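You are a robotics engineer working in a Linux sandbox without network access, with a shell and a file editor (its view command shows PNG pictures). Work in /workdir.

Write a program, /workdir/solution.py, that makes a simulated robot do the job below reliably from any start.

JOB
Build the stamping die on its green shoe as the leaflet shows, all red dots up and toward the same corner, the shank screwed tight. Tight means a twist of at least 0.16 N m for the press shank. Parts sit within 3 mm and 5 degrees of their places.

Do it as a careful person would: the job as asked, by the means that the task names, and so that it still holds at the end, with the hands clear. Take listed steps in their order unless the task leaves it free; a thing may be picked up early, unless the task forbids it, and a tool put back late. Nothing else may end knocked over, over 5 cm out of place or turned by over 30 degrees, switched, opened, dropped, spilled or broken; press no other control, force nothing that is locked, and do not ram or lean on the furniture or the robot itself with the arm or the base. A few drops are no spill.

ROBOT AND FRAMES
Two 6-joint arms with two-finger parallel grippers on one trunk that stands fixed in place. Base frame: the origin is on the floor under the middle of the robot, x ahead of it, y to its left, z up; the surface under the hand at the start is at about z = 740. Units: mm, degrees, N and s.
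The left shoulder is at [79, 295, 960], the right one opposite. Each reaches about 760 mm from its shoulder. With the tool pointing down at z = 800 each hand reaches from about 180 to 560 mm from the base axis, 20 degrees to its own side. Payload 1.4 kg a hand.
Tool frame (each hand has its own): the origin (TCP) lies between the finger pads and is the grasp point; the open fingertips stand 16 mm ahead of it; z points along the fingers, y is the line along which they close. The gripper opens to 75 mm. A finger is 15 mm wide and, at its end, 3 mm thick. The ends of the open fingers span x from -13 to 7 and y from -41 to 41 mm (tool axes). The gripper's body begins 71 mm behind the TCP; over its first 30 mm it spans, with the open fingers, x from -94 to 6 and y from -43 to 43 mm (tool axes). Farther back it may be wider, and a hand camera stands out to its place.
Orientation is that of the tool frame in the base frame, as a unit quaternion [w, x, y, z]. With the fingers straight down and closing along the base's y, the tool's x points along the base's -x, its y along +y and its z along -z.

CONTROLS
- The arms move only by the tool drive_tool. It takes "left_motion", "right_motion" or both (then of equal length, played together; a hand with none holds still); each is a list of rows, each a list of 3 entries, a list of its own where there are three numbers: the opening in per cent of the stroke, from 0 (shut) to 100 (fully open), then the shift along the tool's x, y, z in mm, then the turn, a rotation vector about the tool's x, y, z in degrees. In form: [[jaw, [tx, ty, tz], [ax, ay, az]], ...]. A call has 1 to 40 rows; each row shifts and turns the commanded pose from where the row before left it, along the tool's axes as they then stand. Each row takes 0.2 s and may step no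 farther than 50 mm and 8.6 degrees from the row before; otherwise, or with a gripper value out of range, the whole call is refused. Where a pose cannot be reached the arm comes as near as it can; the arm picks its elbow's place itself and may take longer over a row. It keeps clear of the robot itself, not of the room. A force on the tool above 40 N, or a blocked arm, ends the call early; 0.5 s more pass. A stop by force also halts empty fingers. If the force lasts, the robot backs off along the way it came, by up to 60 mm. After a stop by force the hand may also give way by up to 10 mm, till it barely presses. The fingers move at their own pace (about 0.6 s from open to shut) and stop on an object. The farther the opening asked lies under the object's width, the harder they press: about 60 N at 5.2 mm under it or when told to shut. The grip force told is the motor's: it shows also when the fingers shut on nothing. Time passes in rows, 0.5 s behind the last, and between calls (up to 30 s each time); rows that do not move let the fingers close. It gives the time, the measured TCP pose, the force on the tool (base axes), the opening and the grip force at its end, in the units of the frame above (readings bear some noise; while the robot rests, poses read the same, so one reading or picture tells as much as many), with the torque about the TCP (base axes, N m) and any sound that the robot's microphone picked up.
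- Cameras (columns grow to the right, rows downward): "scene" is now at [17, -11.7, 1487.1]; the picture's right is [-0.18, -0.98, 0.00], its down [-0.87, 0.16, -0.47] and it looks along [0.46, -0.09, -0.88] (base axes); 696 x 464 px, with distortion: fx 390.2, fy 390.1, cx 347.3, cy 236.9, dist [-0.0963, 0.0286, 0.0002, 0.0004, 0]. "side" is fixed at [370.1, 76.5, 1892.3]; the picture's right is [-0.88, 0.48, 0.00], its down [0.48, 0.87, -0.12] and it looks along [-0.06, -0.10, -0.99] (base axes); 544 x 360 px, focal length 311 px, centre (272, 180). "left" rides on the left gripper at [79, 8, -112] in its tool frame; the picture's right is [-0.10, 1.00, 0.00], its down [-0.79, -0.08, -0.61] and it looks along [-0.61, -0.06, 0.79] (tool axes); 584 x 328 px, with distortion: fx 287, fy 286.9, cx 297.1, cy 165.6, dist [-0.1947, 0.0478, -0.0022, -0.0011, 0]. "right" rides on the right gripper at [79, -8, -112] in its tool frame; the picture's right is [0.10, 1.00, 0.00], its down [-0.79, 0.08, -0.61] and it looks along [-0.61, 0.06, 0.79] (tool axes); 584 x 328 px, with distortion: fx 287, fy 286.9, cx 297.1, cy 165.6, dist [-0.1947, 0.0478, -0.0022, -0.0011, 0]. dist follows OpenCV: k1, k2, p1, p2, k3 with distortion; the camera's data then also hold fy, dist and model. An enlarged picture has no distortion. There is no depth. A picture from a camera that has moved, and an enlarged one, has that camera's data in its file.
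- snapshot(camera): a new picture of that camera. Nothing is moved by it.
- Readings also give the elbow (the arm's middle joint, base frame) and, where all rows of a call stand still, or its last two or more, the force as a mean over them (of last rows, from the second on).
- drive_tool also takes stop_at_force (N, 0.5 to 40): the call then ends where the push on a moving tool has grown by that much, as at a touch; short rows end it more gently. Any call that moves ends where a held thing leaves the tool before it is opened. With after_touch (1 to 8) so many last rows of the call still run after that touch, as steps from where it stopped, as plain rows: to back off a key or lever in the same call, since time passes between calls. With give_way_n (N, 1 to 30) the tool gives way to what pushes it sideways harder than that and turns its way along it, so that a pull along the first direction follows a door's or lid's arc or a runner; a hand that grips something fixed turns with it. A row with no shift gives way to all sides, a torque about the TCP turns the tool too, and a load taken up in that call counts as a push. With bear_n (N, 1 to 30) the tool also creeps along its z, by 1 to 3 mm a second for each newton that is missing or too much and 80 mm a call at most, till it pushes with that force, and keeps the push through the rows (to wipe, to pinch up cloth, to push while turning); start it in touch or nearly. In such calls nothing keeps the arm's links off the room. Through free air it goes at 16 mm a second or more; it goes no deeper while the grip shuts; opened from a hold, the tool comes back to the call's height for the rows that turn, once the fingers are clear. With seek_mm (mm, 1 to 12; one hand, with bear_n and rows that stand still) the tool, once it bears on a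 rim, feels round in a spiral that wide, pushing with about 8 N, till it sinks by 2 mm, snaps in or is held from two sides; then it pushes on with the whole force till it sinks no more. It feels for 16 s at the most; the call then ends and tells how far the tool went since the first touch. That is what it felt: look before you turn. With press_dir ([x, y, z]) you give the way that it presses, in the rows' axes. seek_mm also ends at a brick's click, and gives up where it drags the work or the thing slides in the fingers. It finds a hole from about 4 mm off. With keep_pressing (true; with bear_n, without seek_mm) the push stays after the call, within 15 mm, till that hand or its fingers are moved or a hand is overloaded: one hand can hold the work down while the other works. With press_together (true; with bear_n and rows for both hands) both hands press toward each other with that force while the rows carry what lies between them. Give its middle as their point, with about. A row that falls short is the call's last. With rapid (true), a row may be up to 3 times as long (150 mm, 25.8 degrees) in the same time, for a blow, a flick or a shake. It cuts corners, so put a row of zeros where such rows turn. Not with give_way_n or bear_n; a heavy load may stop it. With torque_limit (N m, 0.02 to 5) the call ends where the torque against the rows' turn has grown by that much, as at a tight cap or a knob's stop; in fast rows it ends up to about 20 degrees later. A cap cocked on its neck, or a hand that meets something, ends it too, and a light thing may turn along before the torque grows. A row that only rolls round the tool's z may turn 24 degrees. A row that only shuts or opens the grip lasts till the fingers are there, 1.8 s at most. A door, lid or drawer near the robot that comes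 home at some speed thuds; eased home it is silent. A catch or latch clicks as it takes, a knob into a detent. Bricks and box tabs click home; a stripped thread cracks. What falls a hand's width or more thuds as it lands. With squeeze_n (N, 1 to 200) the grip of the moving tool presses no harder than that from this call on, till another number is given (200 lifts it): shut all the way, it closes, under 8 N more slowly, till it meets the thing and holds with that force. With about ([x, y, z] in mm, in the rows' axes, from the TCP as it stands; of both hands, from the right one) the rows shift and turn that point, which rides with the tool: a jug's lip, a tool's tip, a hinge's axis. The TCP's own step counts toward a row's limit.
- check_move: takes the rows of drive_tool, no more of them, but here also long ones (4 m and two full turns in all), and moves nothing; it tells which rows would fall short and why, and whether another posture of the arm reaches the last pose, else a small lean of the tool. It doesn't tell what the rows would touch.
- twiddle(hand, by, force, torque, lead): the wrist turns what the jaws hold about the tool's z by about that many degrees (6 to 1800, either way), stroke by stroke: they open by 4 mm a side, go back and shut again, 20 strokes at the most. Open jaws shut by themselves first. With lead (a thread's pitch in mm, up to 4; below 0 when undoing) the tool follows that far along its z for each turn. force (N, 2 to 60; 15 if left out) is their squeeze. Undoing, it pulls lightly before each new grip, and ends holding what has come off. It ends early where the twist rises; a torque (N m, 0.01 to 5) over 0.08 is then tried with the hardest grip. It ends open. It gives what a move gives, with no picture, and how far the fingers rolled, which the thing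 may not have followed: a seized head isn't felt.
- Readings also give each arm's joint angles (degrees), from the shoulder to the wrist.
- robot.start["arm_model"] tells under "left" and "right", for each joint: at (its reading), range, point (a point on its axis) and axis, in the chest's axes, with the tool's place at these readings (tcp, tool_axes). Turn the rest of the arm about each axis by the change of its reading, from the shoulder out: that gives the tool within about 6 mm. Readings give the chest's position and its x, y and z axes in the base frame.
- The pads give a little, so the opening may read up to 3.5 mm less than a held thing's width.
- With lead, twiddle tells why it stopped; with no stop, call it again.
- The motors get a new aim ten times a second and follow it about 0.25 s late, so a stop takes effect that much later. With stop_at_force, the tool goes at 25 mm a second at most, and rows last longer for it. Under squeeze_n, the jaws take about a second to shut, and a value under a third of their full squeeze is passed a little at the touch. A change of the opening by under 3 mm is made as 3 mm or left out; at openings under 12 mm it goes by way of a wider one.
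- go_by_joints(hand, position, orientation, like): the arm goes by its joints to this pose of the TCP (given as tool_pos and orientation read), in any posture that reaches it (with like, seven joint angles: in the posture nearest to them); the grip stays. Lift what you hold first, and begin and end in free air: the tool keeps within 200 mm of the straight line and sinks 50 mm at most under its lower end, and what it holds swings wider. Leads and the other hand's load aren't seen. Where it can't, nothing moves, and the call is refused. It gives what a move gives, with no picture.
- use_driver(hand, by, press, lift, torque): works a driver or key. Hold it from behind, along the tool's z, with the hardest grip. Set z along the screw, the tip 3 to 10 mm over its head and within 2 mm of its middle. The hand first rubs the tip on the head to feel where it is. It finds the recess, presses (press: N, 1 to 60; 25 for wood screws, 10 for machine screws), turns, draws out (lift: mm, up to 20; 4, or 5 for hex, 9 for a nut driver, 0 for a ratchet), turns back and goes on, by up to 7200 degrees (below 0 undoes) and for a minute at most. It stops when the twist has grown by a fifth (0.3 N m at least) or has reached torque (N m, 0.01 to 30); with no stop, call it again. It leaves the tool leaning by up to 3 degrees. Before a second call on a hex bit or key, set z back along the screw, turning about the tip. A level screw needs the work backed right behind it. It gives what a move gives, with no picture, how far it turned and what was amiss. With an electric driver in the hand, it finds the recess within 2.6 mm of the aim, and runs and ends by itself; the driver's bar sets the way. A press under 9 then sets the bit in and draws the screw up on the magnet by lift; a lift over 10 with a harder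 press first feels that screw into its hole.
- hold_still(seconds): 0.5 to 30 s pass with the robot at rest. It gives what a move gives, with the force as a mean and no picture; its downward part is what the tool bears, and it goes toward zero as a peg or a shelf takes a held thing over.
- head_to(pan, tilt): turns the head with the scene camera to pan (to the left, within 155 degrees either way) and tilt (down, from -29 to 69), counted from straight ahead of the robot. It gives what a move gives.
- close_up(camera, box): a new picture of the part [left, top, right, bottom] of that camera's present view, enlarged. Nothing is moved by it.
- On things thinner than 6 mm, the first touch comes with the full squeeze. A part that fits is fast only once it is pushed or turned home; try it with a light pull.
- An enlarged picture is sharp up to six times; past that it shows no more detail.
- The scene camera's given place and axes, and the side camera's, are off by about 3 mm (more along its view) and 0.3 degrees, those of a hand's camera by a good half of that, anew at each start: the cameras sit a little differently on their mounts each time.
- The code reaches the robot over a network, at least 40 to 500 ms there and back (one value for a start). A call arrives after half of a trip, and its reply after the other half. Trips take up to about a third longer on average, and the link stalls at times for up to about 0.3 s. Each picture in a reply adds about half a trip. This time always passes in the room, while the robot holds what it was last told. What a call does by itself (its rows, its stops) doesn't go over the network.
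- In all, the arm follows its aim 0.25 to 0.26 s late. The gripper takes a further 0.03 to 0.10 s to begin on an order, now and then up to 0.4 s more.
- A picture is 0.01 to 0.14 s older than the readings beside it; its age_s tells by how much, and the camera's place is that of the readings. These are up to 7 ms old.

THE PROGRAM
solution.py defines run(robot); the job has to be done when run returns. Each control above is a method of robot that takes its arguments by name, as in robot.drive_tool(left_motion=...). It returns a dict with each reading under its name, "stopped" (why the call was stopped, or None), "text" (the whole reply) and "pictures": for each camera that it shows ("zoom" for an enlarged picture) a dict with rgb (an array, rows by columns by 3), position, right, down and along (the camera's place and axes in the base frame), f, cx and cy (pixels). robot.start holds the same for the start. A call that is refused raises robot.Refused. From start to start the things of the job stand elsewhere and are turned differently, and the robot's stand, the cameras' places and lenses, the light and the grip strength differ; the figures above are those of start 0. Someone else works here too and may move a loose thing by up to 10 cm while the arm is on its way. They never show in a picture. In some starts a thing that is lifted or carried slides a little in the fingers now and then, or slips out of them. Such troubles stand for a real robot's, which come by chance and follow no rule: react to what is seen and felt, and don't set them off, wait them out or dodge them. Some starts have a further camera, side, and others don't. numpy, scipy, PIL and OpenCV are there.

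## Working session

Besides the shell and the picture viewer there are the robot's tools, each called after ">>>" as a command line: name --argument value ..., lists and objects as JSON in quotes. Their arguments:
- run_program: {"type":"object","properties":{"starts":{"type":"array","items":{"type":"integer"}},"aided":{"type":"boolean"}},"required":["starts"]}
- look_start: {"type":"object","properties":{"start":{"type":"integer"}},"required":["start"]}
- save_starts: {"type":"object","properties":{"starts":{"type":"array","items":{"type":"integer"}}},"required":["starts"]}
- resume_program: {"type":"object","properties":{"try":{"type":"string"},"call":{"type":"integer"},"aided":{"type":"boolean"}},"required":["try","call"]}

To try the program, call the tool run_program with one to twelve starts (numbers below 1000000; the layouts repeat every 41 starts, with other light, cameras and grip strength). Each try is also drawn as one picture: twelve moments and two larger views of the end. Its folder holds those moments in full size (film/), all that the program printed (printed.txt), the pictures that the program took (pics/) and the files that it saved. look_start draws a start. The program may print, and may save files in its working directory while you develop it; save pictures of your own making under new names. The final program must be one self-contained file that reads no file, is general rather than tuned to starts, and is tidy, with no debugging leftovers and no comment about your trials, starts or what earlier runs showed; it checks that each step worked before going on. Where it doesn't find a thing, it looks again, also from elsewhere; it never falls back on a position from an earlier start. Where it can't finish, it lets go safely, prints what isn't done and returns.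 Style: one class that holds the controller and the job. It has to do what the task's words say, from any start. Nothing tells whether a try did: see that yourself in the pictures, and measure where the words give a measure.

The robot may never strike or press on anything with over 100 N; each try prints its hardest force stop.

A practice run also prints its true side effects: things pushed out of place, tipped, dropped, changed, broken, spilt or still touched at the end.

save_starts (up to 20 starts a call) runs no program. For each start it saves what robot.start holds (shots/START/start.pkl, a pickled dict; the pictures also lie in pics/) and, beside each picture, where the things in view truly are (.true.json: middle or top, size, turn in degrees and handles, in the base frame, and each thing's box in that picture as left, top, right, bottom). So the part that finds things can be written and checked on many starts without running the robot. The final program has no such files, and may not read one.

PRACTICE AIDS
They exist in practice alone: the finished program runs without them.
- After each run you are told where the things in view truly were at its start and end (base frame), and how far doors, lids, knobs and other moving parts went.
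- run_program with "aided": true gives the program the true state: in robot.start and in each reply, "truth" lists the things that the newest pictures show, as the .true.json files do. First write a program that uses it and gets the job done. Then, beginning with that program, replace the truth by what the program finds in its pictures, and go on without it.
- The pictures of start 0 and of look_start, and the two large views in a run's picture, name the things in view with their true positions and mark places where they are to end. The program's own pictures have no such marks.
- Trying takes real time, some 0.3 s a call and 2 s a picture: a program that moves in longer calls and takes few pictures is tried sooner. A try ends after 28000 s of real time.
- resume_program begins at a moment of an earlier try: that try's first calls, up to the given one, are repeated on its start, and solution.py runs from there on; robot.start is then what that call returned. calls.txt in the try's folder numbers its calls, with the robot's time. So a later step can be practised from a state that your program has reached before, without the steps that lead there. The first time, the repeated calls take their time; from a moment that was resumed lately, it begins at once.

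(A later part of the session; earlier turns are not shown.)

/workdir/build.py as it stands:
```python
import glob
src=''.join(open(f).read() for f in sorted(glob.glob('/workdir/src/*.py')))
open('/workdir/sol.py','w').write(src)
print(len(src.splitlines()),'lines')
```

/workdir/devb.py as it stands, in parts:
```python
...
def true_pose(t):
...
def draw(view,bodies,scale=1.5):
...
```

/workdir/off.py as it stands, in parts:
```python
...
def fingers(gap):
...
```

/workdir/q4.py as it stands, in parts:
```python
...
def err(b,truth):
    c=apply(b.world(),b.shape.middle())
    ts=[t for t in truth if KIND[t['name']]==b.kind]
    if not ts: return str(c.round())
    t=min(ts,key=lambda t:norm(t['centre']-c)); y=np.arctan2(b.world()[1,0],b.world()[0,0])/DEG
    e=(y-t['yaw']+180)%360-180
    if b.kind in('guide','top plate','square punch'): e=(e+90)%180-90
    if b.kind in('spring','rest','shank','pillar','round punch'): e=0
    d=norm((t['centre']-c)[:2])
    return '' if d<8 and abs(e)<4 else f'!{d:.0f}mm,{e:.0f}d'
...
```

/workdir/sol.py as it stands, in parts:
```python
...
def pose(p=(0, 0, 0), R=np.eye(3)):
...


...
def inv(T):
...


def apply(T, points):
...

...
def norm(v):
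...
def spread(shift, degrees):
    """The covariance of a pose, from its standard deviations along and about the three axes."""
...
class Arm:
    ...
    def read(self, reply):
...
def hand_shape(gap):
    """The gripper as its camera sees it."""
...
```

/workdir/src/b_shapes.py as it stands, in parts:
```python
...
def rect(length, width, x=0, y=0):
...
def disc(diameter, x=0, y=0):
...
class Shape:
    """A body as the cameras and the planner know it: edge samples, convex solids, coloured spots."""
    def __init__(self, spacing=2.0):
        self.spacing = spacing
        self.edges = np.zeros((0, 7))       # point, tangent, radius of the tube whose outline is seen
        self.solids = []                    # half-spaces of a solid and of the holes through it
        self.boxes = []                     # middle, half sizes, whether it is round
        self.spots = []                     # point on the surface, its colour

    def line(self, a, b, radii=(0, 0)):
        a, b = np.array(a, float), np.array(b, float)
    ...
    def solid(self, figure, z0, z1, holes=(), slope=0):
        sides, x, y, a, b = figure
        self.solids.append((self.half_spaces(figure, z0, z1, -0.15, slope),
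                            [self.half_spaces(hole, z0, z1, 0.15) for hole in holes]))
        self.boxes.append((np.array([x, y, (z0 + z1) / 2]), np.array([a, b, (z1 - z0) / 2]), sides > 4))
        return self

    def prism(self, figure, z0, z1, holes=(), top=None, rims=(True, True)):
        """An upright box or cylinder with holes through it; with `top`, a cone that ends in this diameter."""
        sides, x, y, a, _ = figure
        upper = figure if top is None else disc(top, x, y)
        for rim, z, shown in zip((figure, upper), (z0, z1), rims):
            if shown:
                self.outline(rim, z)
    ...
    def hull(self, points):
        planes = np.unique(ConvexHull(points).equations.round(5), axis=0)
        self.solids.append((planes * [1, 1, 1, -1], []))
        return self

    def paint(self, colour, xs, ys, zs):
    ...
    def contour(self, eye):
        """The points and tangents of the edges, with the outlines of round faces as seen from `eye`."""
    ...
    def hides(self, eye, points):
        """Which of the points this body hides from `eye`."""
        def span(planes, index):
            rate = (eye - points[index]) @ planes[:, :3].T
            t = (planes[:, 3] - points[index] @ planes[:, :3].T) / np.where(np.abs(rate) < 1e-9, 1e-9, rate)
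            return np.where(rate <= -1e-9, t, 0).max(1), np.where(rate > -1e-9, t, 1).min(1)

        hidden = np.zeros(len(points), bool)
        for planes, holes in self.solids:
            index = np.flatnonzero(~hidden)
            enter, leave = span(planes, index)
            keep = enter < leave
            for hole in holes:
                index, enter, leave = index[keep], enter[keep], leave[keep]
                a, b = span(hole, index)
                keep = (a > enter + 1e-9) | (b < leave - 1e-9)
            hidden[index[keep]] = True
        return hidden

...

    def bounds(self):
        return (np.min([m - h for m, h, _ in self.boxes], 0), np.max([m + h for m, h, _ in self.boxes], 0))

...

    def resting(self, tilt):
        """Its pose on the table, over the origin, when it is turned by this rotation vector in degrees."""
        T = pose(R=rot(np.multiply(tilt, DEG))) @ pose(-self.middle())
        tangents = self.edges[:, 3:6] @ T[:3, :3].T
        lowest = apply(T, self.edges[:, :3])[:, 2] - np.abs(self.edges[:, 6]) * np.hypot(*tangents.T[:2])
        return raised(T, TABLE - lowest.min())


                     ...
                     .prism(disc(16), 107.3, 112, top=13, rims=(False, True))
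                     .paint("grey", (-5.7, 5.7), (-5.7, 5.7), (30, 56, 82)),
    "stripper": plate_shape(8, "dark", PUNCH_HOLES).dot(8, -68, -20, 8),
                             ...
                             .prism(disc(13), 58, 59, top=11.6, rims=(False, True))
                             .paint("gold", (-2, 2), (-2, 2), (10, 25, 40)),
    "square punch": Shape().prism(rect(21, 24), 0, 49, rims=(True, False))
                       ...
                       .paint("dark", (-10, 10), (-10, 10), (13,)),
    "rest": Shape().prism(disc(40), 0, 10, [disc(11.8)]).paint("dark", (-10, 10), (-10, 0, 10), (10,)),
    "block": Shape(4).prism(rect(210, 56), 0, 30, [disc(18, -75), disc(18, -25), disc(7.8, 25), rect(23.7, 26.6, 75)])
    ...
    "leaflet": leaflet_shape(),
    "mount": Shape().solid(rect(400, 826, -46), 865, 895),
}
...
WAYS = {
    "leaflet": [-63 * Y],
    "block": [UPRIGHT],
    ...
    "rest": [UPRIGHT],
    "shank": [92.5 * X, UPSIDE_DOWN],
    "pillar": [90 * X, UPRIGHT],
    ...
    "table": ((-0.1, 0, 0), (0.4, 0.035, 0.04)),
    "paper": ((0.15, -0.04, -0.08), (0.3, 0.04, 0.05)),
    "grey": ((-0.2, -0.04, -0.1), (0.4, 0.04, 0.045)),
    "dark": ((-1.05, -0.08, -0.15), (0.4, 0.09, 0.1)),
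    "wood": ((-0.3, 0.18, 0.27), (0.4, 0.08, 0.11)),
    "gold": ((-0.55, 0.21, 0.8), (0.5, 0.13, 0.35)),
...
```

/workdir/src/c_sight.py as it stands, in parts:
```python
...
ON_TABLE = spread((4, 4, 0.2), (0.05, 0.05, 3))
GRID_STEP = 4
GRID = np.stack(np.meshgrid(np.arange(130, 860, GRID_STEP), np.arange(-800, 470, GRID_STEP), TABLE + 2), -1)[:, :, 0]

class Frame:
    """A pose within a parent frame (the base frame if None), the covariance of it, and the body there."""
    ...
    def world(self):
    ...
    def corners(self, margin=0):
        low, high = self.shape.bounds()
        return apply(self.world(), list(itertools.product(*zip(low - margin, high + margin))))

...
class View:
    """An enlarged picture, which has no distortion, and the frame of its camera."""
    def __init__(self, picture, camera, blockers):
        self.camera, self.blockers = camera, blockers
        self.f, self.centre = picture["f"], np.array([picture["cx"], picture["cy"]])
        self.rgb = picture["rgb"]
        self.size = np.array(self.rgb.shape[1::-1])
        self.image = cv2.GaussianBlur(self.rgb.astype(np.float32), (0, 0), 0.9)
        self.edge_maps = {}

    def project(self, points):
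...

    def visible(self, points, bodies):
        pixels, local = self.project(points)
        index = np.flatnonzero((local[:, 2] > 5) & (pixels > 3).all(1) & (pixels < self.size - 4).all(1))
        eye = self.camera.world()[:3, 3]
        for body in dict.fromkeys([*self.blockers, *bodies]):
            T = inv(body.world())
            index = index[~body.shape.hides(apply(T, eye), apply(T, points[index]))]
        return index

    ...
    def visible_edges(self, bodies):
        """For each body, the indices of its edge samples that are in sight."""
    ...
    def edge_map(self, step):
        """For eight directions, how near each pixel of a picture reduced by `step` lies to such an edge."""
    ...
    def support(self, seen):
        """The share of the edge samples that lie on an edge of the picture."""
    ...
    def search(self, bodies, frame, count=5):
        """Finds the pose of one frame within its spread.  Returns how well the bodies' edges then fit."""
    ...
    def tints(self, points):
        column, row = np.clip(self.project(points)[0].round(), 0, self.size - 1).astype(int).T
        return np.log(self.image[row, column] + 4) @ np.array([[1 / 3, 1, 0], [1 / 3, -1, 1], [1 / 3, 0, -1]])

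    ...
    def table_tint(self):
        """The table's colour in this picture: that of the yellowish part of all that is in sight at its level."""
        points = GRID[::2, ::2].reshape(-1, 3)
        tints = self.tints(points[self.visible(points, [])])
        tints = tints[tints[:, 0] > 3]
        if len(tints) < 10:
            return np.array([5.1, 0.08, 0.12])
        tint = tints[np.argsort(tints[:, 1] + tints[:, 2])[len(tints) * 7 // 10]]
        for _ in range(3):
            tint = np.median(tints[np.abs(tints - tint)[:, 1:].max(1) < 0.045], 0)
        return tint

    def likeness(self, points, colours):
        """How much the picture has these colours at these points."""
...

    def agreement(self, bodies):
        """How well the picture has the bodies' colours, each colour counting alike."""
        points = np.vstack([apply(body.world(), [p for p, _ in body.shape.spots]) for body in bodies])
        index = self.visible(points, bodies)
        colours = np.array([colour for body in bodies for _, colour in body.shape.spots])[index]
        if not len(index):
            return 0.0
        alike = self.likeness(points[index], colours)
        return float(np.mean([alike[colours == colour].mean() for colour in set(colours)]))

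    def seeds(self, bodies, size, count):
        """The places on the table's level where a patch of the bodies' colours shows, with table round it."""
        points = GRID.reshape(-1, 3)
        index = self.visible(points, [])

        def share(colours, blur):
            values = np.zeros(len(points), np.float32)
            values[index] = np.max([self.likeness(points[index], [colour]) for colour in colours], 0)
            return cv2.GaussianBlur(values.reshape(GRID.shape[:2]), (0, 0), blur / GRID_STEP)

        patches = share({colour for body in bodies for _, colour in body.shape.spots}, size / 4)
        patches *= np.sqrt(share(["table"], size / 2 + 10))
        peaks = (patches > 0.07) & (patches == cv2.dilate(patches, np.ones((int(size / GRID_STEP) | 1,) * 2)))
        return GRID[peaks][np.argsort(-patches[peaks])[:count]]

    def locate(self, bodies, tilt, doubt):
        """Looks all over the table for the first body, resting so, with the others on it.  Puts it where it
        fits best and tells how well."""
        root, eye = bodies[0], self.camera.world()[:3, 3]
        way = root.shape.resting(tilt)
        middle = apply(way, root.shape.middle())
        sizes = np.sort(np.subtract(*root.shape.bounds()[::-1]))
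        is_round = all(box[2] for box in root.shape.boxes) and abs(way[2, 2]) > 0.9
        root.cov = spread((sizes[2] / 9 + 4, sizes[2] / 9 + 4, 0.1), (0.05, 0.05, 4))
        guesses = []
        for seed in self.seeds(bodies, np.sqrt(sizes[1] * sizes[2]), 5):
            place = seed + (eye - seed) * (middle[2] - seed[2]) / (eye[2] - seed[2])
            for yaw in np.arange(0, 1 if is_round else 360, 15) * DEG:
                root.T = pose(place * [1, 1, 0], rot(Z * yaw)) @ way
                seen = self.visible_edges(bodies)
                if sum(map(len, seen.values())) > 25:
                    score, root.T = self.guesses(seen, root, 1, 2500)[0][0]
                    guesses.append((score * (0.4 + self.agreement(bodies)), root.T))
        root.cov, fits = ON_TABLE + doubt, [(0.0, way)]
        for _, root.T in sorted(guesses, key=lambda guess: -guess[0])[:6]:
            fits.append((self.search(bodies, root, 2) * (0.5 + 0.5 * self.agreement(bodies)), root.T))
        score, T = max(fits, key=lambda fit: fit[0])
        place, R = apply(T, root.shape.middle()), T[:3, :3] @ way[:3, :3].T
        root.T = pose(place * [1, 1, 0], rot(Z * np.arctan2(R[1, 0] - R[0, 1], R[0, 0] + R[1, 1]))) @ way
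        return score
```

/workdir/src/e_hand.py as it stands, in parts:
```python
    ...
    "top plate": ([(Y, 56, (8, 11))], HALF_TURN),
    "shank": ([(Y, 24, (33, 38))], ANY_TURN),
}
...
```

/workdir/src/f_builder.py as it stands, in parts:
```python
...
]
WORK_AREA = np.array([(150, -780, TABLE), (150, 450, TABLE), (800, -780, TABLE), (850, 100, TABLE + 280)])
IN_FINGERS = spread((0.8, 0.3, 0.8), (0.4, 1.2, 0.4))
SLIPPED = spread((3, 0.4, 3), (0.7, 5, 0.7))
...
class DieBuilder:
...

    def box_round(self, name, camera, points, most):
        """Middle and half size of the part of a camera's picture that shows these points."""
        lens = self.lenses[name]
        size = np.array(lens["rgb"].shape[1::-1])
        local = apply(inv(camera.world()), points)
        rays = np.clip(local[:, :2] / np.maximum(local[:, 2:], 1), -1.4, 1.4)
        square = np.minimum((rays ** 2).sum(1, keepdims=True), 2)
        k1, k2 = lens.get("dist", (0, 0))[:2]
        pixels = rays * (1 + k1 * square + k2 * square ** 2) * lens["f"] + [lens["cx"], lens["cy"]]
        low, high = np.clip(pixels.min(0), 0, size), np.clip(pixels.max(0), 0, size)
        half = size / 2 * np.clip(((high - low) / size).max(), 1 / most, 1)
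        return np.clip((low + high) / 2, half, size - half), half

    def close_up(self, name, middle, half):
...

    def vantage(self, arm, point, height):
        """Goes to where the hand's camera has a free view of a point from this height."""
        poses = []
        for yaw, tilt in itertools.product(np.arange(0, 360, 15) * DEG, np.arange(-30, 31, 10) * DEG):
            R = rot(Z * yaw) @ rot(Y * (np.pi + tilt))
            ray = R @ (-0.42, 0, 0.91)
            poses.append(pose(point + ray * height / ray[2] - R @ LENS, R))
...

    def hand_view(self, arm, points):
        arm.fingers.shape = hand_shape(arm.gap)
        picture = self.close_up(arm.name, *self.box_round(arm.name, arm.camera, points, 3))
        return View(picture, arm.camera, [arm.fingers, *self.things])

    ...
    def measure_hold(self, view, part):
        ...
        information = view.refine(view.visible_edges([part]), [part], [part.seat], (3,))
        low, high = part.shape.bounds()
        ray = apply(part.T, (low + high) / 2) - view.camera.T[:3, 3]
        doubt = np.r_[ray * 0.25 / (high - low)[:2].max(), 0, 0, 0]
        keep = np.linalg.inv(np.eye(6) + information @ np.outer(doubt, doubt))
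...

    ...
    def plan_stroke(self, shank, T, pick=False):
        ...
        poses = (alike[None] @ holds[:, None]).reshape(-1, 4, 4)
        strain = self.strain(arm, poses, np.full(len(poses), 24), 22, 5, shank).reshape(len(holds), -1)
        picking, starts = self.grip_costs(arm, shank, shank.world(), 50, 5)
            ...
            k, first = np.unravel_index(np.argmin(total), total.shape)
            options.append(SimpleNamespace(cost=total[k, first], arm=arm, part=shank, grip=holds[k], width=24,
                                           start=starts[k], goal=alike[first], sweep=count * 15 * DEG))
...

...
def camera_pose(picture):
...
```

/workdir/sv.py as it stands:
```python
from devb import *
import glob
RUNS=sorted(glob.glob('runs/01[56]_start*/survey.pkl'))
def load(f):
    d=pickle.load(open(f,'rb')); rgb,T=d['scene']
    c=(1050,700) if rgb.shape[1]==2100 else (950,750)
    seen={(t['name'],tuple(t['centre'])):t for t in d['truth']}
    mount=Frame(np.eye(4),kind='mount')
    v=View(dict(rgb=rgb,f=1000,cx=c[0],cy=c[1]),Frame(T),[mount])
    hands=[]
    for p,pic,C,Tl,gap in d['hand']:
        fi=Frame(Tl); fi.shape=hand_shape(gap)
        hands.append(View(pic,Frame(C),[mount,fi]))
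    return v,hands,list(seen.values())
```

View /workdir/v/a.png

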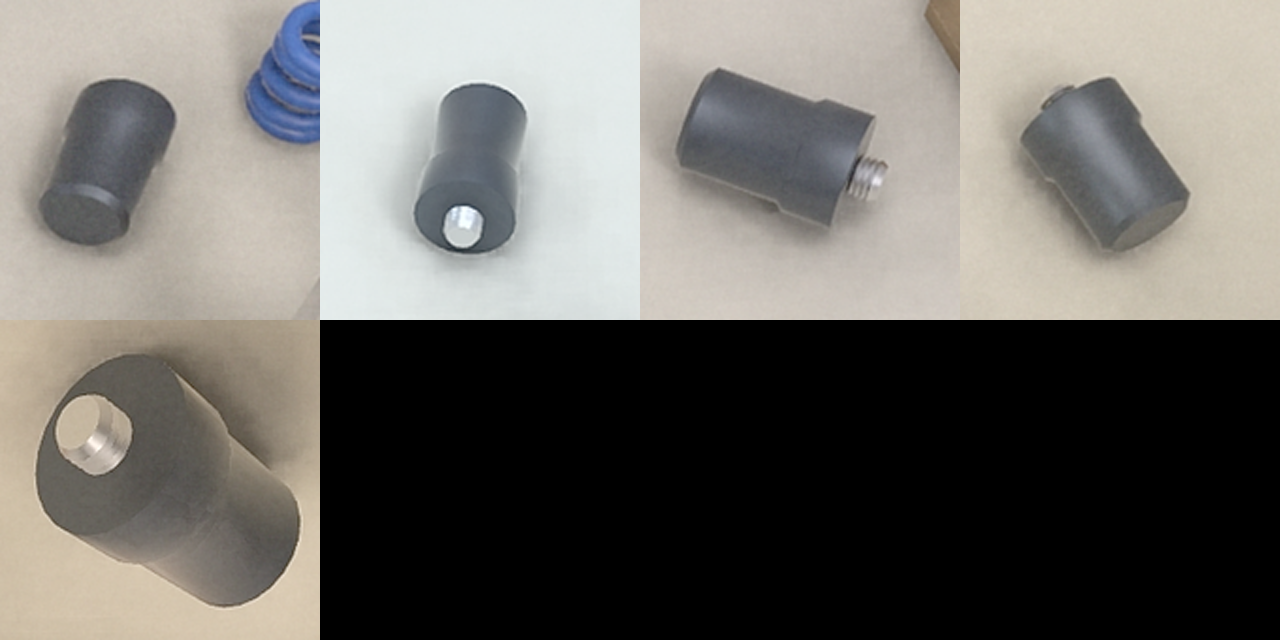

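```bash
cd /workdir && cat > q6.py <<'E'
from sv import *
import itertools
before,pic=pickle.load(open('runs/012_start10/look115.pkl','rb'))
things,arms,arm,subject,focus=pickle.loads(before)
arm.fingers.shape=hand_shape(arm.gap)
v=View(pic,arm.camera,[arm.fingers])
def mk(db,lc,dc=28,top=47):
    return (Shape(1.5).prism(disc(7.6), 0, 2, top=9.8, rims=(True, False)).prism(disc(9.8), 2, 7, rims=(False, False))
      .prism(disc(dc), 7, lc,rims=(True,False)).prism(disc(db), lc, top-2, rims=(False, False)).prism(disc(db), top-2, top, top=db-4, rims=(True, True)).paint("dark", (-8.5, 8.5), (-8.5, 8.5), (24, 32, 40)))
b=Frame(np.eye(4),kind='shank'); b.shape=mk(24,19)
print(v.locate([b],92.5*X,spread((1,1,3),(2,2,1))),b.T[:3,3]); T0=b.T
for db in (24,25,26):
  for lc in (17,19,21):
    b.shape=mk(db,lc); b.T=T0; b.cov=spread(3,3); s=v.search([b],b,3); print(db,lc,round(s,3),apply(b.T,[0,0,23.5]),round(np.arccos(b.T[2,2])/DEG,1))
b.shape=mk(25,19); b.T=T0; v.search([b],b,3)
cv2.imwrite('v/a.png',draw(v,[b],4)[350:1130,760:1500,::-1])
for f in RUNS[:5]:
    v,hands,truth=load(f); t=[t for t in truth if t['name']=='tool block'][0]; b=Frame(true_pose(t),cov=ON_TABLE,kind='block')
    bodies=[b]+[Frame(pose((x,0,6)),b,kind=kk) for x,kk in((-75,'pillar'),(-25,'pillar'),(25,'round punch'))]
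    v.search(bodies,b); seen=v.visible_edges(bodies)
    for p in bodies[1::2]:
        P=apply(p.world(),[q for q,c in p.shape.spots]); i=v.visible(P,bodies); print(p.kind,np.median(v.tints(P[i])-v.table_tint,0),round(v.support({p:seen[p]}),2),end=' ')
    e=Frame(pose((75,0,6)),b,kind='pillar'); print('absent',v.support(v.visible_edges([e])))
E
export OMP_NUM_THREADS=1; python3 q6.py
```

```text
0.5411780913178048 [ 330.32 -324.95  754.78]
24 17 0.751 [ 348.28 -309.94  755.18] 92.3
24 19 0.76 [ 348.37 -309.93  755.12] 92.3
24 21 0.765 [ 348.46 -309.93  755.07] 92.3
25 17 0.819 [ 349.59 -310.04  754.27] 92.8
25 19 0.836 [ 349.62 -310.04  754.25] 92.8
25 21 0.836 [ 349.65 -310.04  754.23] 92.8
26 17 0.711 [ 350.91 -310.14  753.34] 93.3
26 19 0.725 [ 350.85 -310.14  753.37] 93.3
26 21 0.727 [ 350.93 -310.14  753.33] 93.3
pillar [-0.47  0.13  0.14] 0.68 round punch [-1.05  0.36  0.58] 0.78 absent 0.19906955436595639
pillar [-0.38  0.07  0.06] 0.68 round punch [-1.26  0.36  0.69] 0.81 absent 0.09406802079853706
pillar [-0.28  0.05  0.05] 0.65 round punch [-1.01  0.38  0.88] 0.79 absent 0.09425134193041117
pillar [-0.42  0.08  0.1 ] 0.67 round punch [-1.27  0.39  0.8 ] 0.76 absent 0.10812109051692062
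pillar [-0.36  0.07  0.08] 0.76 round punch [-1.14  0.36  0.55] 0.72 absent 0.12911579146001745
```

View /workdir/v/a.png

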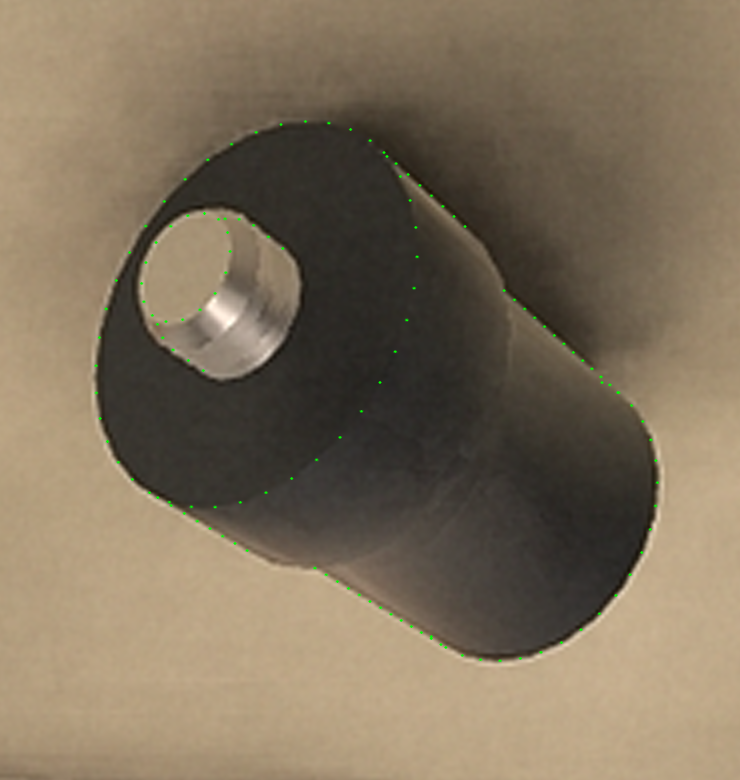

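```bash
cd /workdir && python3 - <<'E'
s=open('src/b_shapes.py').read()
s=s.replace('''                       .prism(disc(9.8), 2, 7, rims=(False, False))
                       .prism(disc(28), 7, 19).prism(disc(24), 19, 45, rims=(False, False))
                       .prism(disc(24), 45, 47, top=20, rims=(True, True))
                       .paint("dark", (-8.5, 8.5), (-8.5, 8.5), (24, 32, 40))''','''                       .prism(disc(9.8), 2, 6.8, rims=(False, True))
                       .prism(disc(28), 7, 19.5, rims=(True, False)).prism(disc(25), 19.5, 45, rims=(False, False))
                       .prism(disc(25), 45, 47, top=21)
                       .paint("dark", (-8.9, 8.9), (-8.9, 8.9), (24, 32, 40)).paint("dark", (-5, 5), (0,), (47,))''')
s=s.replace('"leaflet": [-63 * Y]','"leaflet": [-60 * Y]').replace("[92.5 * X,","[92.8 * X,")
s=s.replace('"mount": Shape().solid(rect(400, 826, -46), 865, 895)','"mount": Shape().solid(rect(400, 826, -42), 865, 895)')
s=s.replace('''        self.spots = []                     # point on the surface, its colour
''','''        self.spots = []                     # point on the surface, its colour
        self.low, self.high = np.full(3, np.inf), np.full(3, -np.inf)
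''')
s=s.replace('''sides > 4))
        return self

    def prism''','''sides > 4))
        return self.cover([(x - a, y - b, z0), (x + a, y + b, z1)])

    def cover(self, points):
        self.low, self.high = np.min([self.low, *points], 0), np.max([self.high, *points], 0)
        self.middle, self.sizes = (self.low + self.high) / 2, self.high - self.low
        return self

    def prism''')
s=s.replace('''[1, 1, 1, -1], []))
        return self''','''[1, 1, 1, -1], []))
        return self.cover(points)''')
s=s.replace('''        hidden = np.zeros(len(points), bool)
        for planes, holes in self.solids:
            index = np.flatnonzero(~hidden)
''','''        hidden = np.zeros(len(points), bool)
        rays, way = points - eye, self.middle - eye
        near = (rays @ way) ** 2 > (rays * rays).sum(1) * (way @ way - self.sizes @ self.sizes / 4)
        for planes, holes in self.solids if near.any() else ():
            index = np.flatnonzero(near & ~hidden)
''')
a=s.index("    def bounds(self):"); b=s.index("    def resting")
s=s[:a]+s[b:]
s=s.replace("self.middle()","self.middle")
s=s.replace('''.paint("grey", (-5.7, 5.7)''','''.paint("steel", (-5.7, 5.7)''').replace('''    "dark": ((''','''    "steel": ((-0.45, 0.03, 0.02), (0.3, 0.1, 0.15)),
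    "dark": ((''')
s=s.replace('''.paint("gold", (-2, 2), (-2, 2), (10, 25, 40))''','''.paint("gold", (-2, 2), (-2, 2), (10, 25, 40))''')
open('src/b_shapes.py','w').write(s)
s=open('src/e_hand.py').read()
s=s.replace('"shank": ([(Y, 24,','"shank": ([(Y, 25,')
open('src/e_hand.py','w').write(s)
s=open('src/f_builder.py').read()
s=s.replace('''        low, high = part.shape.bounds()
        ray = apply(part.T, (low + high) / 2) - view.camera.T[:3, 3]
        doubt = np.r_[ray * 0.25 / (high - low)[:2].max(), 0, 0, 0]''','''        ray = apply(part.T, part.shape.middle) - view.camera.T[:3, 3]
        doubt = np.r_[ray * 0.25 / part.shape.sizes[:2].max(), 0, 0, 0]''')
s=s.replace("np.full(len(poses), 24)","np.full(len(poses), 25)").replace("width=24","width=25")
open('src/f_builder.py','w').write(s)
s=open('src/c_sight.py').read()
s=s.replace('''        low, high = self.shape.bounds()
        return apply(self.world(), list(itertools.product(*zip(low - margin, high + margin))))''','''        return apply(self.world(), list(itertools.product(*zip(self.shape.low - margin, self.shape.high + margin))))

    def middle(self):
        return apply(self.world(), self.shape.middle)

    def distance(self, points):
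        return self.shape.distance(apply(inv(self.world()), points))''')
s=s.replace("GRID_STEP = 4","GRID_STEP = 5").replace("np.arange(130, 860, GRID_STEP)","np.arange(130, 1000, GRID_STEP)")
s=s.replace("shape.middle()","shape.middle").replace("sizes = np.sort(np.subtract(*root.shape.bounds()[::-1]))","sizes = np.sort(root.shape.sizes)")
a=s.index("    def agreement"); b=s.index("    def seeds")
s=s[:a]+'''    def agreement(self, bodies):
        """How well the picture has the first body's colours, each colour counting alike."""
        points, colours = (np.array(column) for column in zip(*bodies[0].shape.spots))
        points = apply(bodies[0].world(), points)
        index = self.visible(points, bodies)
        if not len(index):
            return 0.0
        alike = self.likeness(points[index], colours[index])
        return float(np.mean([alike[colours[index] == colour].mean() for colour in set(colours[index])]))

    def share_in_sight(self, bodies):
        """How much of the first body's near side is in the picture and not hidden by something else."""
        T, points = inv(bodies[0].world()), self.contour(bodies[0])[0]
        facing = ~bodies[0].shape.hides(apply(T, self.camera.world()[:3, 3]), apply(T, points))
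        return len(self.visible(points, bodies[:1])) / facing.sum()

    def confirm(self, bodies, count=2):
        """Fits bodies that ride on the first of them.  Tells how sure it is that they are there."""
        support = self.search(bodies, bodies[0], count)
        return support * (0.5 + 0.5 * self.agreement(bodies)) * min(1.0, 0.2 + self.share_in_sight(bodies))

'''+s[b:]
s=s.replace("share({colour for body in bodies for _, colour in body.shape.spots}, size / 4)","share({colour for _, colour in body.shape.spots}, size / 4)").replace("def seeds(self, bodies, size, count):","def seeds(self, body, size, count):").replace("the bodies' colours shows","the body's colours shows").replace("self.seeds(bodies,","self.seeds(root,")
s=s.replace('''            fits.append((self.search(bodies, root, 2) * (0.5 + 0.5 * self.agreement(bodies)), root.T))
''','''            score = self.confirm(bodies)
            if all(other.distance(root.middle()) > 0 for other in self.blockers):
                fits.append((score, root.T))
''')
open('src/c_sight.py','w').write(s)
E
sed -i 's/b.shape.middle()/b.shape.middle/' q4.py
python3 build.py; export OMP_NUM_THREADS=1; (python3 q4.py 0 5 > o1.txt 2>&1 &) ; python3 q4.py 5 9; sleep 10; cat o1.txt
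```

```text
1354 lines
016_start289 leaf 0.68[ 651. -176.  868.] bloc 0.78 shoe 0.88 top  0.91 punc 0.73 stri 0.84 inse 0.85 squa 0.80 guid 0.86 guid 0.82 spri 0.86 spri 0.78 rest 0.90 shan 0.53 5s
016_start346 leaf 0.50[ 747. -184.  868.] bloc 0.81 shoe 0.77 top  0.89 punc 0.74 stri 0.85 inse 0.80 squa 0.77 guid 0.84 guid 0.71 spri 0.82 spri 0.81 rest 0.88 shan 0.57 5s
016_start47/ leaf 0.51[ 705. -281.  868.] bloc 0.78 shoe 0.74 top  0.87 punc 0.74 stri 0.85 inse 0.85 squa 0.85 guid 0.68 guid 0.59 spri 0.84 spri 0.78 rest 0.89 shan 0.48 4s
016_start85/ leaf 0.78[ 666. -255.  868.] bloc 0.79 shoe 0.79 top  0.93 punc 0.85 stri 0.88 inse 0.79 squa 0.81 guid 0.83 guid 0.82 spri 0.84 spri 0.78 rest 0.90 shan 0.71 5s
015_start54/ leaf 0.82[659. -35. 868.] bloc 0.79 shoe 0.82 top  0.91 punc 0.72 stri 0.90 inse 0.70 squa 0.73 guid 0.93 guid 0.91 spri 0.88 spri 0.43 rest 0.94 shan 0.55 5s
016_start137 leaf 0.49[ 891. -312.  868.] bloc 0.75 shoe 0.81 top  0.84!9mm,-0d punc 0.66 stri 0.83 inse 0.84 squa 0.83 guid 0.82 guid 0.77 spri 0.85 spri 0.80 rest 0.91 shan 0.55 5s
016_start175 leaf 0.44[ 887. -234.  868.] bloc 0.82 shoe 0.81 top  0.88 punc 0.82 stri 0.79 inse 0.86 squa 0.78 guid 0.81 guid 0.71 spri 0.88 spri 0.81 rest 0.90 shan 0.51 5s
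016_start213 leaf 0.66[741. -88. 868.] bloc 0.79 shoe 0.79 top  0.92 punc 0.77 stri 0.87 inse 0.76 squa 0.83 guid 0.88 guid 0.87 spri 0.85 spri 0.83 rest 0.90 shan 0.58 4s
016_start262 leaf 0.73[802. -52. 868.] bloc 0.73 shoe 0.81 top  0.89 punc 0.82 stri 0.87 inse 0.82 squa 0.77 guid 0.92 guid 0.80 spri 0.87 spri 0.81 rest 0.92 shan 0.56 4s
```

```bash
cd /workdir && cat > q7.py <<'E'
from sv import *
ims=[];L=[]
for f in RUNS[:8]:
    v,hands,truth=load(f); t=[t for t in truth if t['name']=='press shank'][0]
    b=Frame(np.eye(4),kind='shank'); s=v.locate([b],WAYS['shank'][0],0); 
    P=apply(b.world(),[q for q,c in b.shape.spots]); i=v.visible(P,[b])
    print(round(s,2),round(v.confirm([b]),2),round(v.support(v.visible_edges([b])),2),round(v.agreement([b]),2),np.median(v.tints(P[i])-v.table_tint,0),b.middle()-t['centre'],end=' | ')
    c=(v.project(b.middle()[None])[0][0]*4).astype(int); ims.append(draw(v,[b],4)[c[1]-150:c[1]+150,c[0]-150:c[0]+150])
    b=Frame(np.eye(4),kind='leaflet'); s=v.locate([b],WAYS['leaflet'][0],0); print(v.seeds(b,350,5)[:,:2].tolist(),round(v.support(v.visible_edges([b])),2),round(v.agreement([b]),2))
    im=v.rgb.copy()
    for p in v.project(v.contour(b)[0])[0]: cv2.circle(im,tuple(p.astype(int)),6,(0,255,0),-1)
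    L.append(cv2.resize(im[:900,400:1600],(300,225),interpolation=cv2.INTER_AREA))
cv2.imwrite('v/a.png',np.vstack([np.hstack(ims[:4]),np.hstack(ims[4:]),np.hstack(L[:4]),np.hstack(L[4:])])[...,::-1])
E
export OMP_NUM_THREADS=1; python3 q7.py
```

```text
0.55 0.55 0.77 0.42 [-0.98 -0.01 -0.03] [3.63 3.36 0.72] | [[730.0, 20.0]] 0.73 0.9
0.43 0.43 0.49 0.75 [-0.93 -0.07 -0.15] [159.54 317.77   0.74] | [[995.0, -450.0], [265.0, 175.0]] 0.69 0.84
0.42 0.42 0.44 0.88 [-1.02 -0.09 -0.17] [-176.67  530.87    0.76] | [[995.0, -265.0], [470.0, -160.0]] 0.87 0.0
0.58 0.58 0.81 0.42 [-0.74 -0.03 -0.03] [ 1.97 -0.8   0.73] | [[850.0, -55.0]] 0.71 0.71
0.56 0.56 0.81 0.38 [-0.68 -0.01 -0.03] [4.94 3.13 0.75] | [[995.0, 5.0], [400.0, 265.0]] 0.73 0.84
0.44 0.44 0.55 0.6 [-0.92 -0.07 -0.11] [-8.93  4.94  0.74] | [[725.0, -100.0], [995.0, -380.0], [285.0, -260.0]] 0.68 0.84
0.48 0.48 0.52 0.87 [-1.12 -0.08 -0.14] [150.81 526.6    0.74] | [[820.0, -120.0], [895.0, -345.0], [410.0, -160.0]] 0.61 0.56
0.5 0.5 0.51 0.95 [-1.06 -0.1  -0.15] [-149.99   -9.4     0.73] | [[865.0, -450.0]] 0.6 0.71
```

View /workdir/v/a.png

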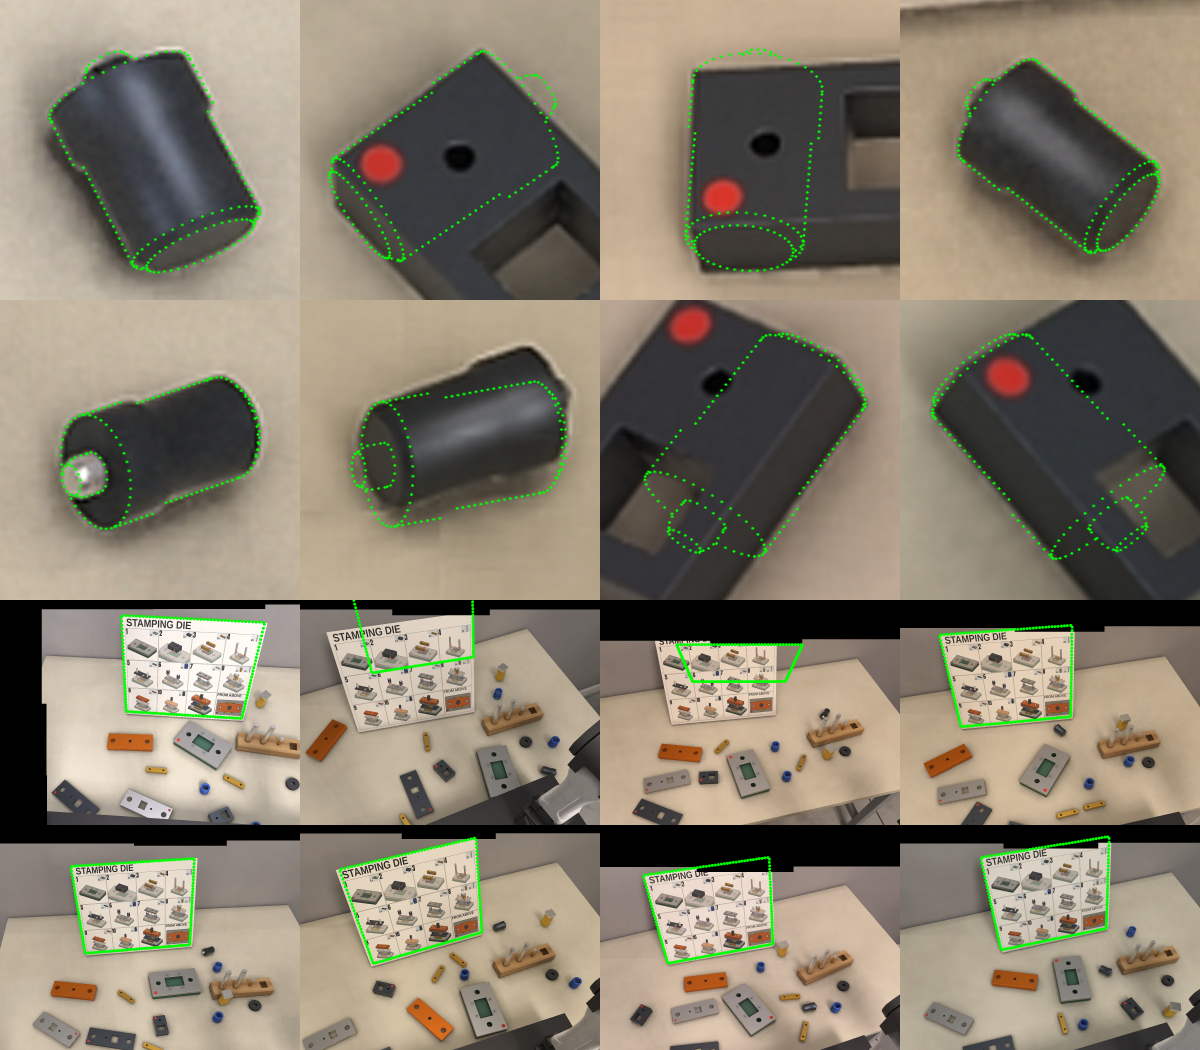

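```bash
cd /workdir && python3 - <<'E'
s=open('src/b_shapes.py').read()
s=s.replace('''.paint("dark", (-8.9, 8.9), (-8.9, 8.9), (24, 32, 40)).paint("dark", (-5, 5), (0,), (47,))
                       .paint("dark", (-10, 10), (-10, 10), (13,))''','''.paint("black", (-8.9, 8.9), (-8.9, 8.9), (24, 32, 40)).paint("black", (-5, 5), (0,), (47,))
                       .paint("black", (-10, 10), (-10, 10), (13,))''')
s=s.replace('''[disc(11.8)]).paint("dark",''','''[disc(11.8)]).paint("black",''')
s=s.replace('''    "wood": ((''','''    "black": ((-1.0, -0.03, -0.07), (0.5, 0.09, 0.13)),
    "wood": ((''')
s=s.replace('"paper": ((0.15, -0.04, -0.08), (0.3, 0.04, 0.05))','"paper": ((0.1, -0.03, -0.07), (0.3, 0.045, 0.06))')
open('src/b_shapes.py','w').write(s)
s=open('src/c_sight.py').read()
s=s.replace('''        self.edge_maps = {}
''','''        self.filled = cv2.erode(self.rgb.max(2), np.ones((9, 9)), borderValue=0) > 0
        self.filled |= cv2.blur(self.rgb.max(2), (41, 41), borderType=cv2.BORDER_CONSTANT) < 0
        self.edge_maps = {}
''') if False else s.replace('''        self.edge_maps = {}
''','''        shown = cv2.dilate(self.rgb.max(2), np.ones((5, 5)))
        self.filled = cv2.erode(shown, np.ones((11, 11)), borderValue=0) > 0
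        self.edge_maps = {}
''')
s=s.replace('''    def visible(self, points, bodies):
        pixels, local = self.project(points)
        index = np.flatnonzero((local[:, 2] > 5) & (pixels > 3).all(1) & (pixels < self.size - 4).all(1))
''','''    def pixel(self, points):
        """The rows and the columns at which points show; the picture's rim for those outside."""
        return tuple(np.clip(self.project(points)[0].round(), 0, self.size - 1).astype(int).T[::-1])

    def visible(self, points, bodies):
        index = np.flatnonzero(self.filled[self.pixel(points)])
''')
s=s.replace('''        column, row = np.clip(self.project(points)[0].round(), 0, self.size - 1).astype(int).T
        return np.log(self.image[row, column] + 4) @''','''        return np.log(self.image[self.pixel(points)] + 4) @''')
s=s.replace('''        tints = tints[tints[:, 0] > 3]
''','')
a=s.index("        def share(colours"); b=s.index("        peaks =")
s=s[:a]+'''        rows, columns = self.pixel(points[index])
        busy = self.edge_map(8).max(0)[rows // 8 + 1, columns // 8 + 1]

        def share(colours, weights, blur):
            values = np.zeros(len(points), np.float32)
            values[index] = weights * np.max([self.likeness(points[index], [colour]) for colour in colours], 0)
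            return cv2.GaussianBlur(values.reshape(GRID.shape[:2]), (0, 0), blur / GRID_STEP)

        patches = share({colour for _, colour in body.shape.spots}, busy, size / 3.5)
        patches *= np.sqrt(share(["table"], 1, size / 2 + 10))
'''+s[b:]
s=s.replace("(patches > 0.07)","(patches > 0.03)")
open('src/c_sight.py','w').write(s)
s=open('src/f_builder.py').read()
a=s.index("    def box_round"); b=s.index("    def vantage")
s=s[:a]+'''    def close_up(self, name, rays, most):
        """An enlarged picture of all that lies in these directions from a camera, as x and y over z."""
        lens = self.lenses[name]
        size = np.array(lens["rgb"].shape[1::-1])
        rays = np.clip(rays, -1.4, 1.4)
        square = np.minimum((rays ** 2).sum(1, keepdims=True), 2)
        k1, k2 = lens.get("dist", (0, 0))[:2]
        pixels = rays * (1 + k1 * square + k2 * square ** 2) * lens["f"] + [lens["cx"], lens["cy"]]
        low, high = np.clip(pixels.min(0), 0, size), np.clip(pixels.max(0), 0, size)
        half = size / 2 * np.clip(((high - low) / size).max(), 1 / most, 1)
        middle = np.clip((low + high) / 2, half, size - half)
        box = [int(v) for v in (*(middle - half), *(middle + half))]
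        return self.robot.close_up(camera=name, box=box)["pictures"]["zoom"]

    def overview(self):
        """The head camera's view of the table, put together from enlarged pictures."""
        f, centre = 1000, np.array([1000, 620])
        canvas = np.zeros((1240, 2000, 3), np.uint8)
        for way in itertools.product((-0.62, 0, 0.62), (-0.38, 0, 0.38)):
            tile = self.close_up("scene", way + np.outer((-1, 1), (0.33, 0.21)), 6)
            scale = f / tile["f"]
            warp = np.c_[scale * np.eye(2), centre - scale * np.array([tile["cx"], tile["cy"]])]
            cv2.warpAffine(tile["rgb"], warp, canvas.shape[1::-1], canvas, borderMode=cv2.BORDER_TRANSPARENT)
        picture = dict(rgb=canvas, f=f, cx=centre[0], cy=centre[1])
        return View(picture, Frame(camera_pose(tile)), [self.mount, *self.things])

'''+s[b:]
s=s.replace('''        picture = self.close_up(arm.name, *self.box_round(arm.name, arm.camera, points, 3))
        return View(picture, arm.camera, [arm.fingers, *self.things])''','''        local = apply(inv(arm.camera.world()), points)
        picture = self.close_up(arm.name, local[:, :2] / np.maximum(local[:, 2:], 1), 3)
        return View(picture, arm.camera, [arm.fingers, self.mount, *self.things])''')
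s=s.replace(s[s.index("WORK_AREA ="):s.index("IN_FINGERS =")],"")
open('src/f_builder.py','w').write(s)
E
python3 build.py; export OMP_NUM_THREADS=1; (python3 q4.py 0 5 > o1.txt 2>&1 &) ; python3 q4.py 5 9; sleep 10; cat o1.txt
```

```text
1356 lines
016_start289 leaf 0.73[ 651. -176.  868.] bloc 0.78 shoe 0.88 top  0.91 punc 0.73 stri 0.84 inse 0.85 squa 0.80 guid 0.86 guid 0.82 spri 0.86 spri 0.78 rest 0.91 shan 0.66 4s
016_start346 leaf 0.79[ 747. -184.  868.] bloc 0.81 shoe 0.77 top  0.89 punc 0.74 stri 0.85 inse 0.80 squa 0.77 guid 0.84 guid 0.71 spri 0.82 spri 0.81 rest 0.88 shan 0.69 5s
016_start47/ leaf 0.75[ 706. -290.  868.] bloc 0.78 shoe 0.74 top  0.87 punc 0.74 stri 0.85 inse 0.85 squa 0.85 guid 0.68 guid 0.59 spri 0.84 spri 0.78 rest 0.87 shan 0.55 5s
016_start85/ leaf 0.82[ 666. -255.  868.] bloc 0.79 shoe 0.80 top  0.93 punc 0.85 stri 0.88 inse 0.79 squa 0.81 guid 0.83 guid 0.82 spri 0.84 spri 0.78 rest 0.90 shan 0.76 5s
015_start54/ leaf 0.85[659. -35. 868.] bloc 0.79 shoe 0.82 top  0.91 punc 0.72 stri 0.90 inse 0.70 squa 0.73 guid 0.93 guid 0.92 spri 0.88 spri 0.43 rest 0.92 shan 0.68 4s
016_start137 leaf 0.59[ 646. -196.  868.] bloc 0.75 shoe 0.81 top  0.84!9mm,-0d punc 0.66 stri 0.83 inse 0.84 squa 0.83 guid 0.82 guid 0.77 spri 0.85 spri 0.80 rest 0.90 shan 0.66 4s
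016_start175 leaf 0.78[ 831. -143.  868.] bloc 0.82 shoe 0.81 top  0.88 punc 0.82 stri 0.79 inse 0.86 squa 0.78 guid 0.81 guid 0.71 spri 0.88 spri 0.81 rest 0.90 shan 0.69 5s
016_start213 leaf 0.88[741. -88. 868.] bloc 0.79 shoe 0.79 top  0.92 punc 0.77 stri 0.87 inse 0.76 squa 0.83 guid 0.88 guid 0.87 spri 0.85 spri 0.83 rest 0.90 shan 0.64 5s
016_start262 leaf 0.78[802. -51. 868.] bloc 0.73 shoe 0.81 top  0.89 punc 0.82 stri 0.87 inse 0.82 squa 0.77 guid 0.92 guid 0.81 spri 0.88 spri 0.81 rest 0.92 shan 0.67 4s
```

```bash
cd /workdir && cat > q8.py <<'E'
from q4 import *
ims=[]
ORDER=['leaflet','block','shoe','top plate','punch plate','stripper','insert','square punch','guide','guide','spring','spring','rest','shank']
for f in RUNS[int(sys.argv[1]):int(sys.argv[2])]:
    v,hands,truth=load(f); things=[]
    for k in ORDER:
        b=Frame(np.eye(4),kind=k); bodies=[b]
        if k=='block': bodies+=[Frame(pose((x,0,6)),b,kind=kk) for x,kk in((-75,'pillar'),(-25,'pillar'),(25,'round punch'))]
        if v.locate(bodies,WAYS[k][0],0)>0.5: v.blockers+=bodies; things+=bodies
    c=(v.project(b.middle()[None])[0][0]*3).astype(int); cv2.imwrite('v/k_'+f[14:17].strip('/s')+'.png',draw(v,[b],3)[c[1]-110:c[1]+110,c[0]-110:c[0]+110,::-1])
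    print(f[5:17],'false:',end=' ')
    for k in list(WAYS)[2:]:
        s=max(v.locate([Frame(np.eye(4),kind=k)],w,0) for w in WAYS[k])
        if s>0.33: print(k[:4],f'{s:.2f}',end=' ')
    print('\n   hand:',end=' ')
    for h in hands:
        for k in ORDER[3:]:
            b=Frame(np.eye(4),kind=k); s=h.locate([b],WAYS[k][0],spread((2,2,8),(2,2,0)))
            d=min(norm((t['centre']-b.middle())[:2]) for t in truth if KIND[t['name']]==k)
            if s>0.45: print(k[:4],f'{s:.2f}/{d:.0f}',end=' '); h.blockers.append(b)
        print('|',end=' ')
    print(flush=True)
E
export OMP_NUM_THREADS=1; (python3 q8.py 0 4 > o1.txt 2>&1 &) ; python3 q8.py 4 9; sleep 5; cat o1.txt; python3 -c "
import cv2,glob,numpy as np
ims=[cv2.imread(f) for f in sorted(glob.glob('v/k_*.png'))]; ims+=[ims[0]*0]
cv2.imwrite('v/a.png',np.vstack([np.hstack(ims[:5]),np.hstack(ims[5:10])]))"
```

```text
016_start262 false: inse 0.70 shan 0.45 pill 0.58 
   hand: rest 0.75/22 shan 0.51/610 | spri 0.87/9 rest 0.92/8 shan 0.51/502 | inse 0.85/11 guid 0.85/4 guid 0.66/14 shan 0.53/405 | stri 0.89/19 inse 0.55/53 guid 0.72/46 shan 0.53/712 | 
016_start289 false: inse 0.34 shan 0.40 pill 0.54 
   hand: squa 0.45/19 spri 0.85/5 rest 0.90/7 | spri 0.60/11 | top  0.93/2 stri 0.77/9 inse 0.87/9 guid 0.66/8 | top  0.67/26 stri 0.80/18 shan 0.46/734 | 
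016_start346 false: inse 0.40 shan 0.41 pill 0.46 
   hand: spri 0.83/26 rest 0.87/25 shan 0.49/130 | guid 0.94/19 guid 0.87/18 shan 0.79/18 | punc 0.85/29 stri 0.78/25 inse 0.51/71 shan 0.46/267 | stri 0.93/10 | 
016_start47/ false: shan 0.48 pill 0.52 
   hand: inse 0.62/17 squa 0.55/16 rest 0.62/21 | inse 0.87/12 spri 0.80/11 shan 0.55/16 | top  0.55/7 stri 0.92/13 guid 0.82/11 guid 0.78/7 | punc 0.56/29 stri 0.74/19 guid 0.74/12 | 
016_start85/ false: pill 0.44 
   hand: rest 0.85/3 shan 0.49/105 | inse 0.84/4 squa 0.55/2 spri 0.80/2 | top  0.59/19 stri 0.82/7 guid 0.85/11 | punc 0.72/13 | 
015_start54/ false: inse 0.47 spri 0.43 shan 0.47 pill 0.49 
   hand: shan 0.69/30 | spri 0.83/11 rest 0.81/16 shan 0.60/24 | punc 0.56/18 inse 0.63/17 guid 0.66/15 spri 0.74/19 shan 0.48/759 | punc 0.85/15 stri 0.54/14 guid 0.79/14 guid 0.68/25 spri 0.52/18 rest 0.74/39 shan 0.45/656 | 
016_start137 false: inse 0.40 shan 0.39 pill 0.42 
   hand: punc 0.49/830 spri 0.70/28 rest 0.86/26 shan 0.71/23 | shan 0.64/9 | stri 0.87/28 inse 0.83/29 guid 0.85/32 guid 0.84/31 | punc 0.83/9 stri 0.54/11 inse 0.50/25 guid 0.60/14 | 
016_start175 false: punc 0.42 inse 0.56 shan 0.46 pill 0.59 roun 0.35 
   hand: rest 0.84/33 shan 0.50/460 | squa 0.52/26 guid 0.57/24 spri 0.81/20 rest 0.53/35 shan 0.47/396 | punc 0.46/19 inse 0.73/21 shan 0.47/615 | stri 0.80/11 shan 0.49/465 | 
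016_start213 false: shan 0.49 pill 0.55 
   hand: spri 0.82/4 rest 0.92/4 | guid 0.58/1 spri 0.86/1 spri 0.84/2 rest 0.63/3 shan 0.51/406 | punc 0.46/289 inse 0.85/7 guid 0.80/8 guid 0.55/8 rest 0.49/634 shan 0.46/398 | punc 0.73/14 stri 0.85/15 inse 0.56/15 shan 0.54/630 | 
```

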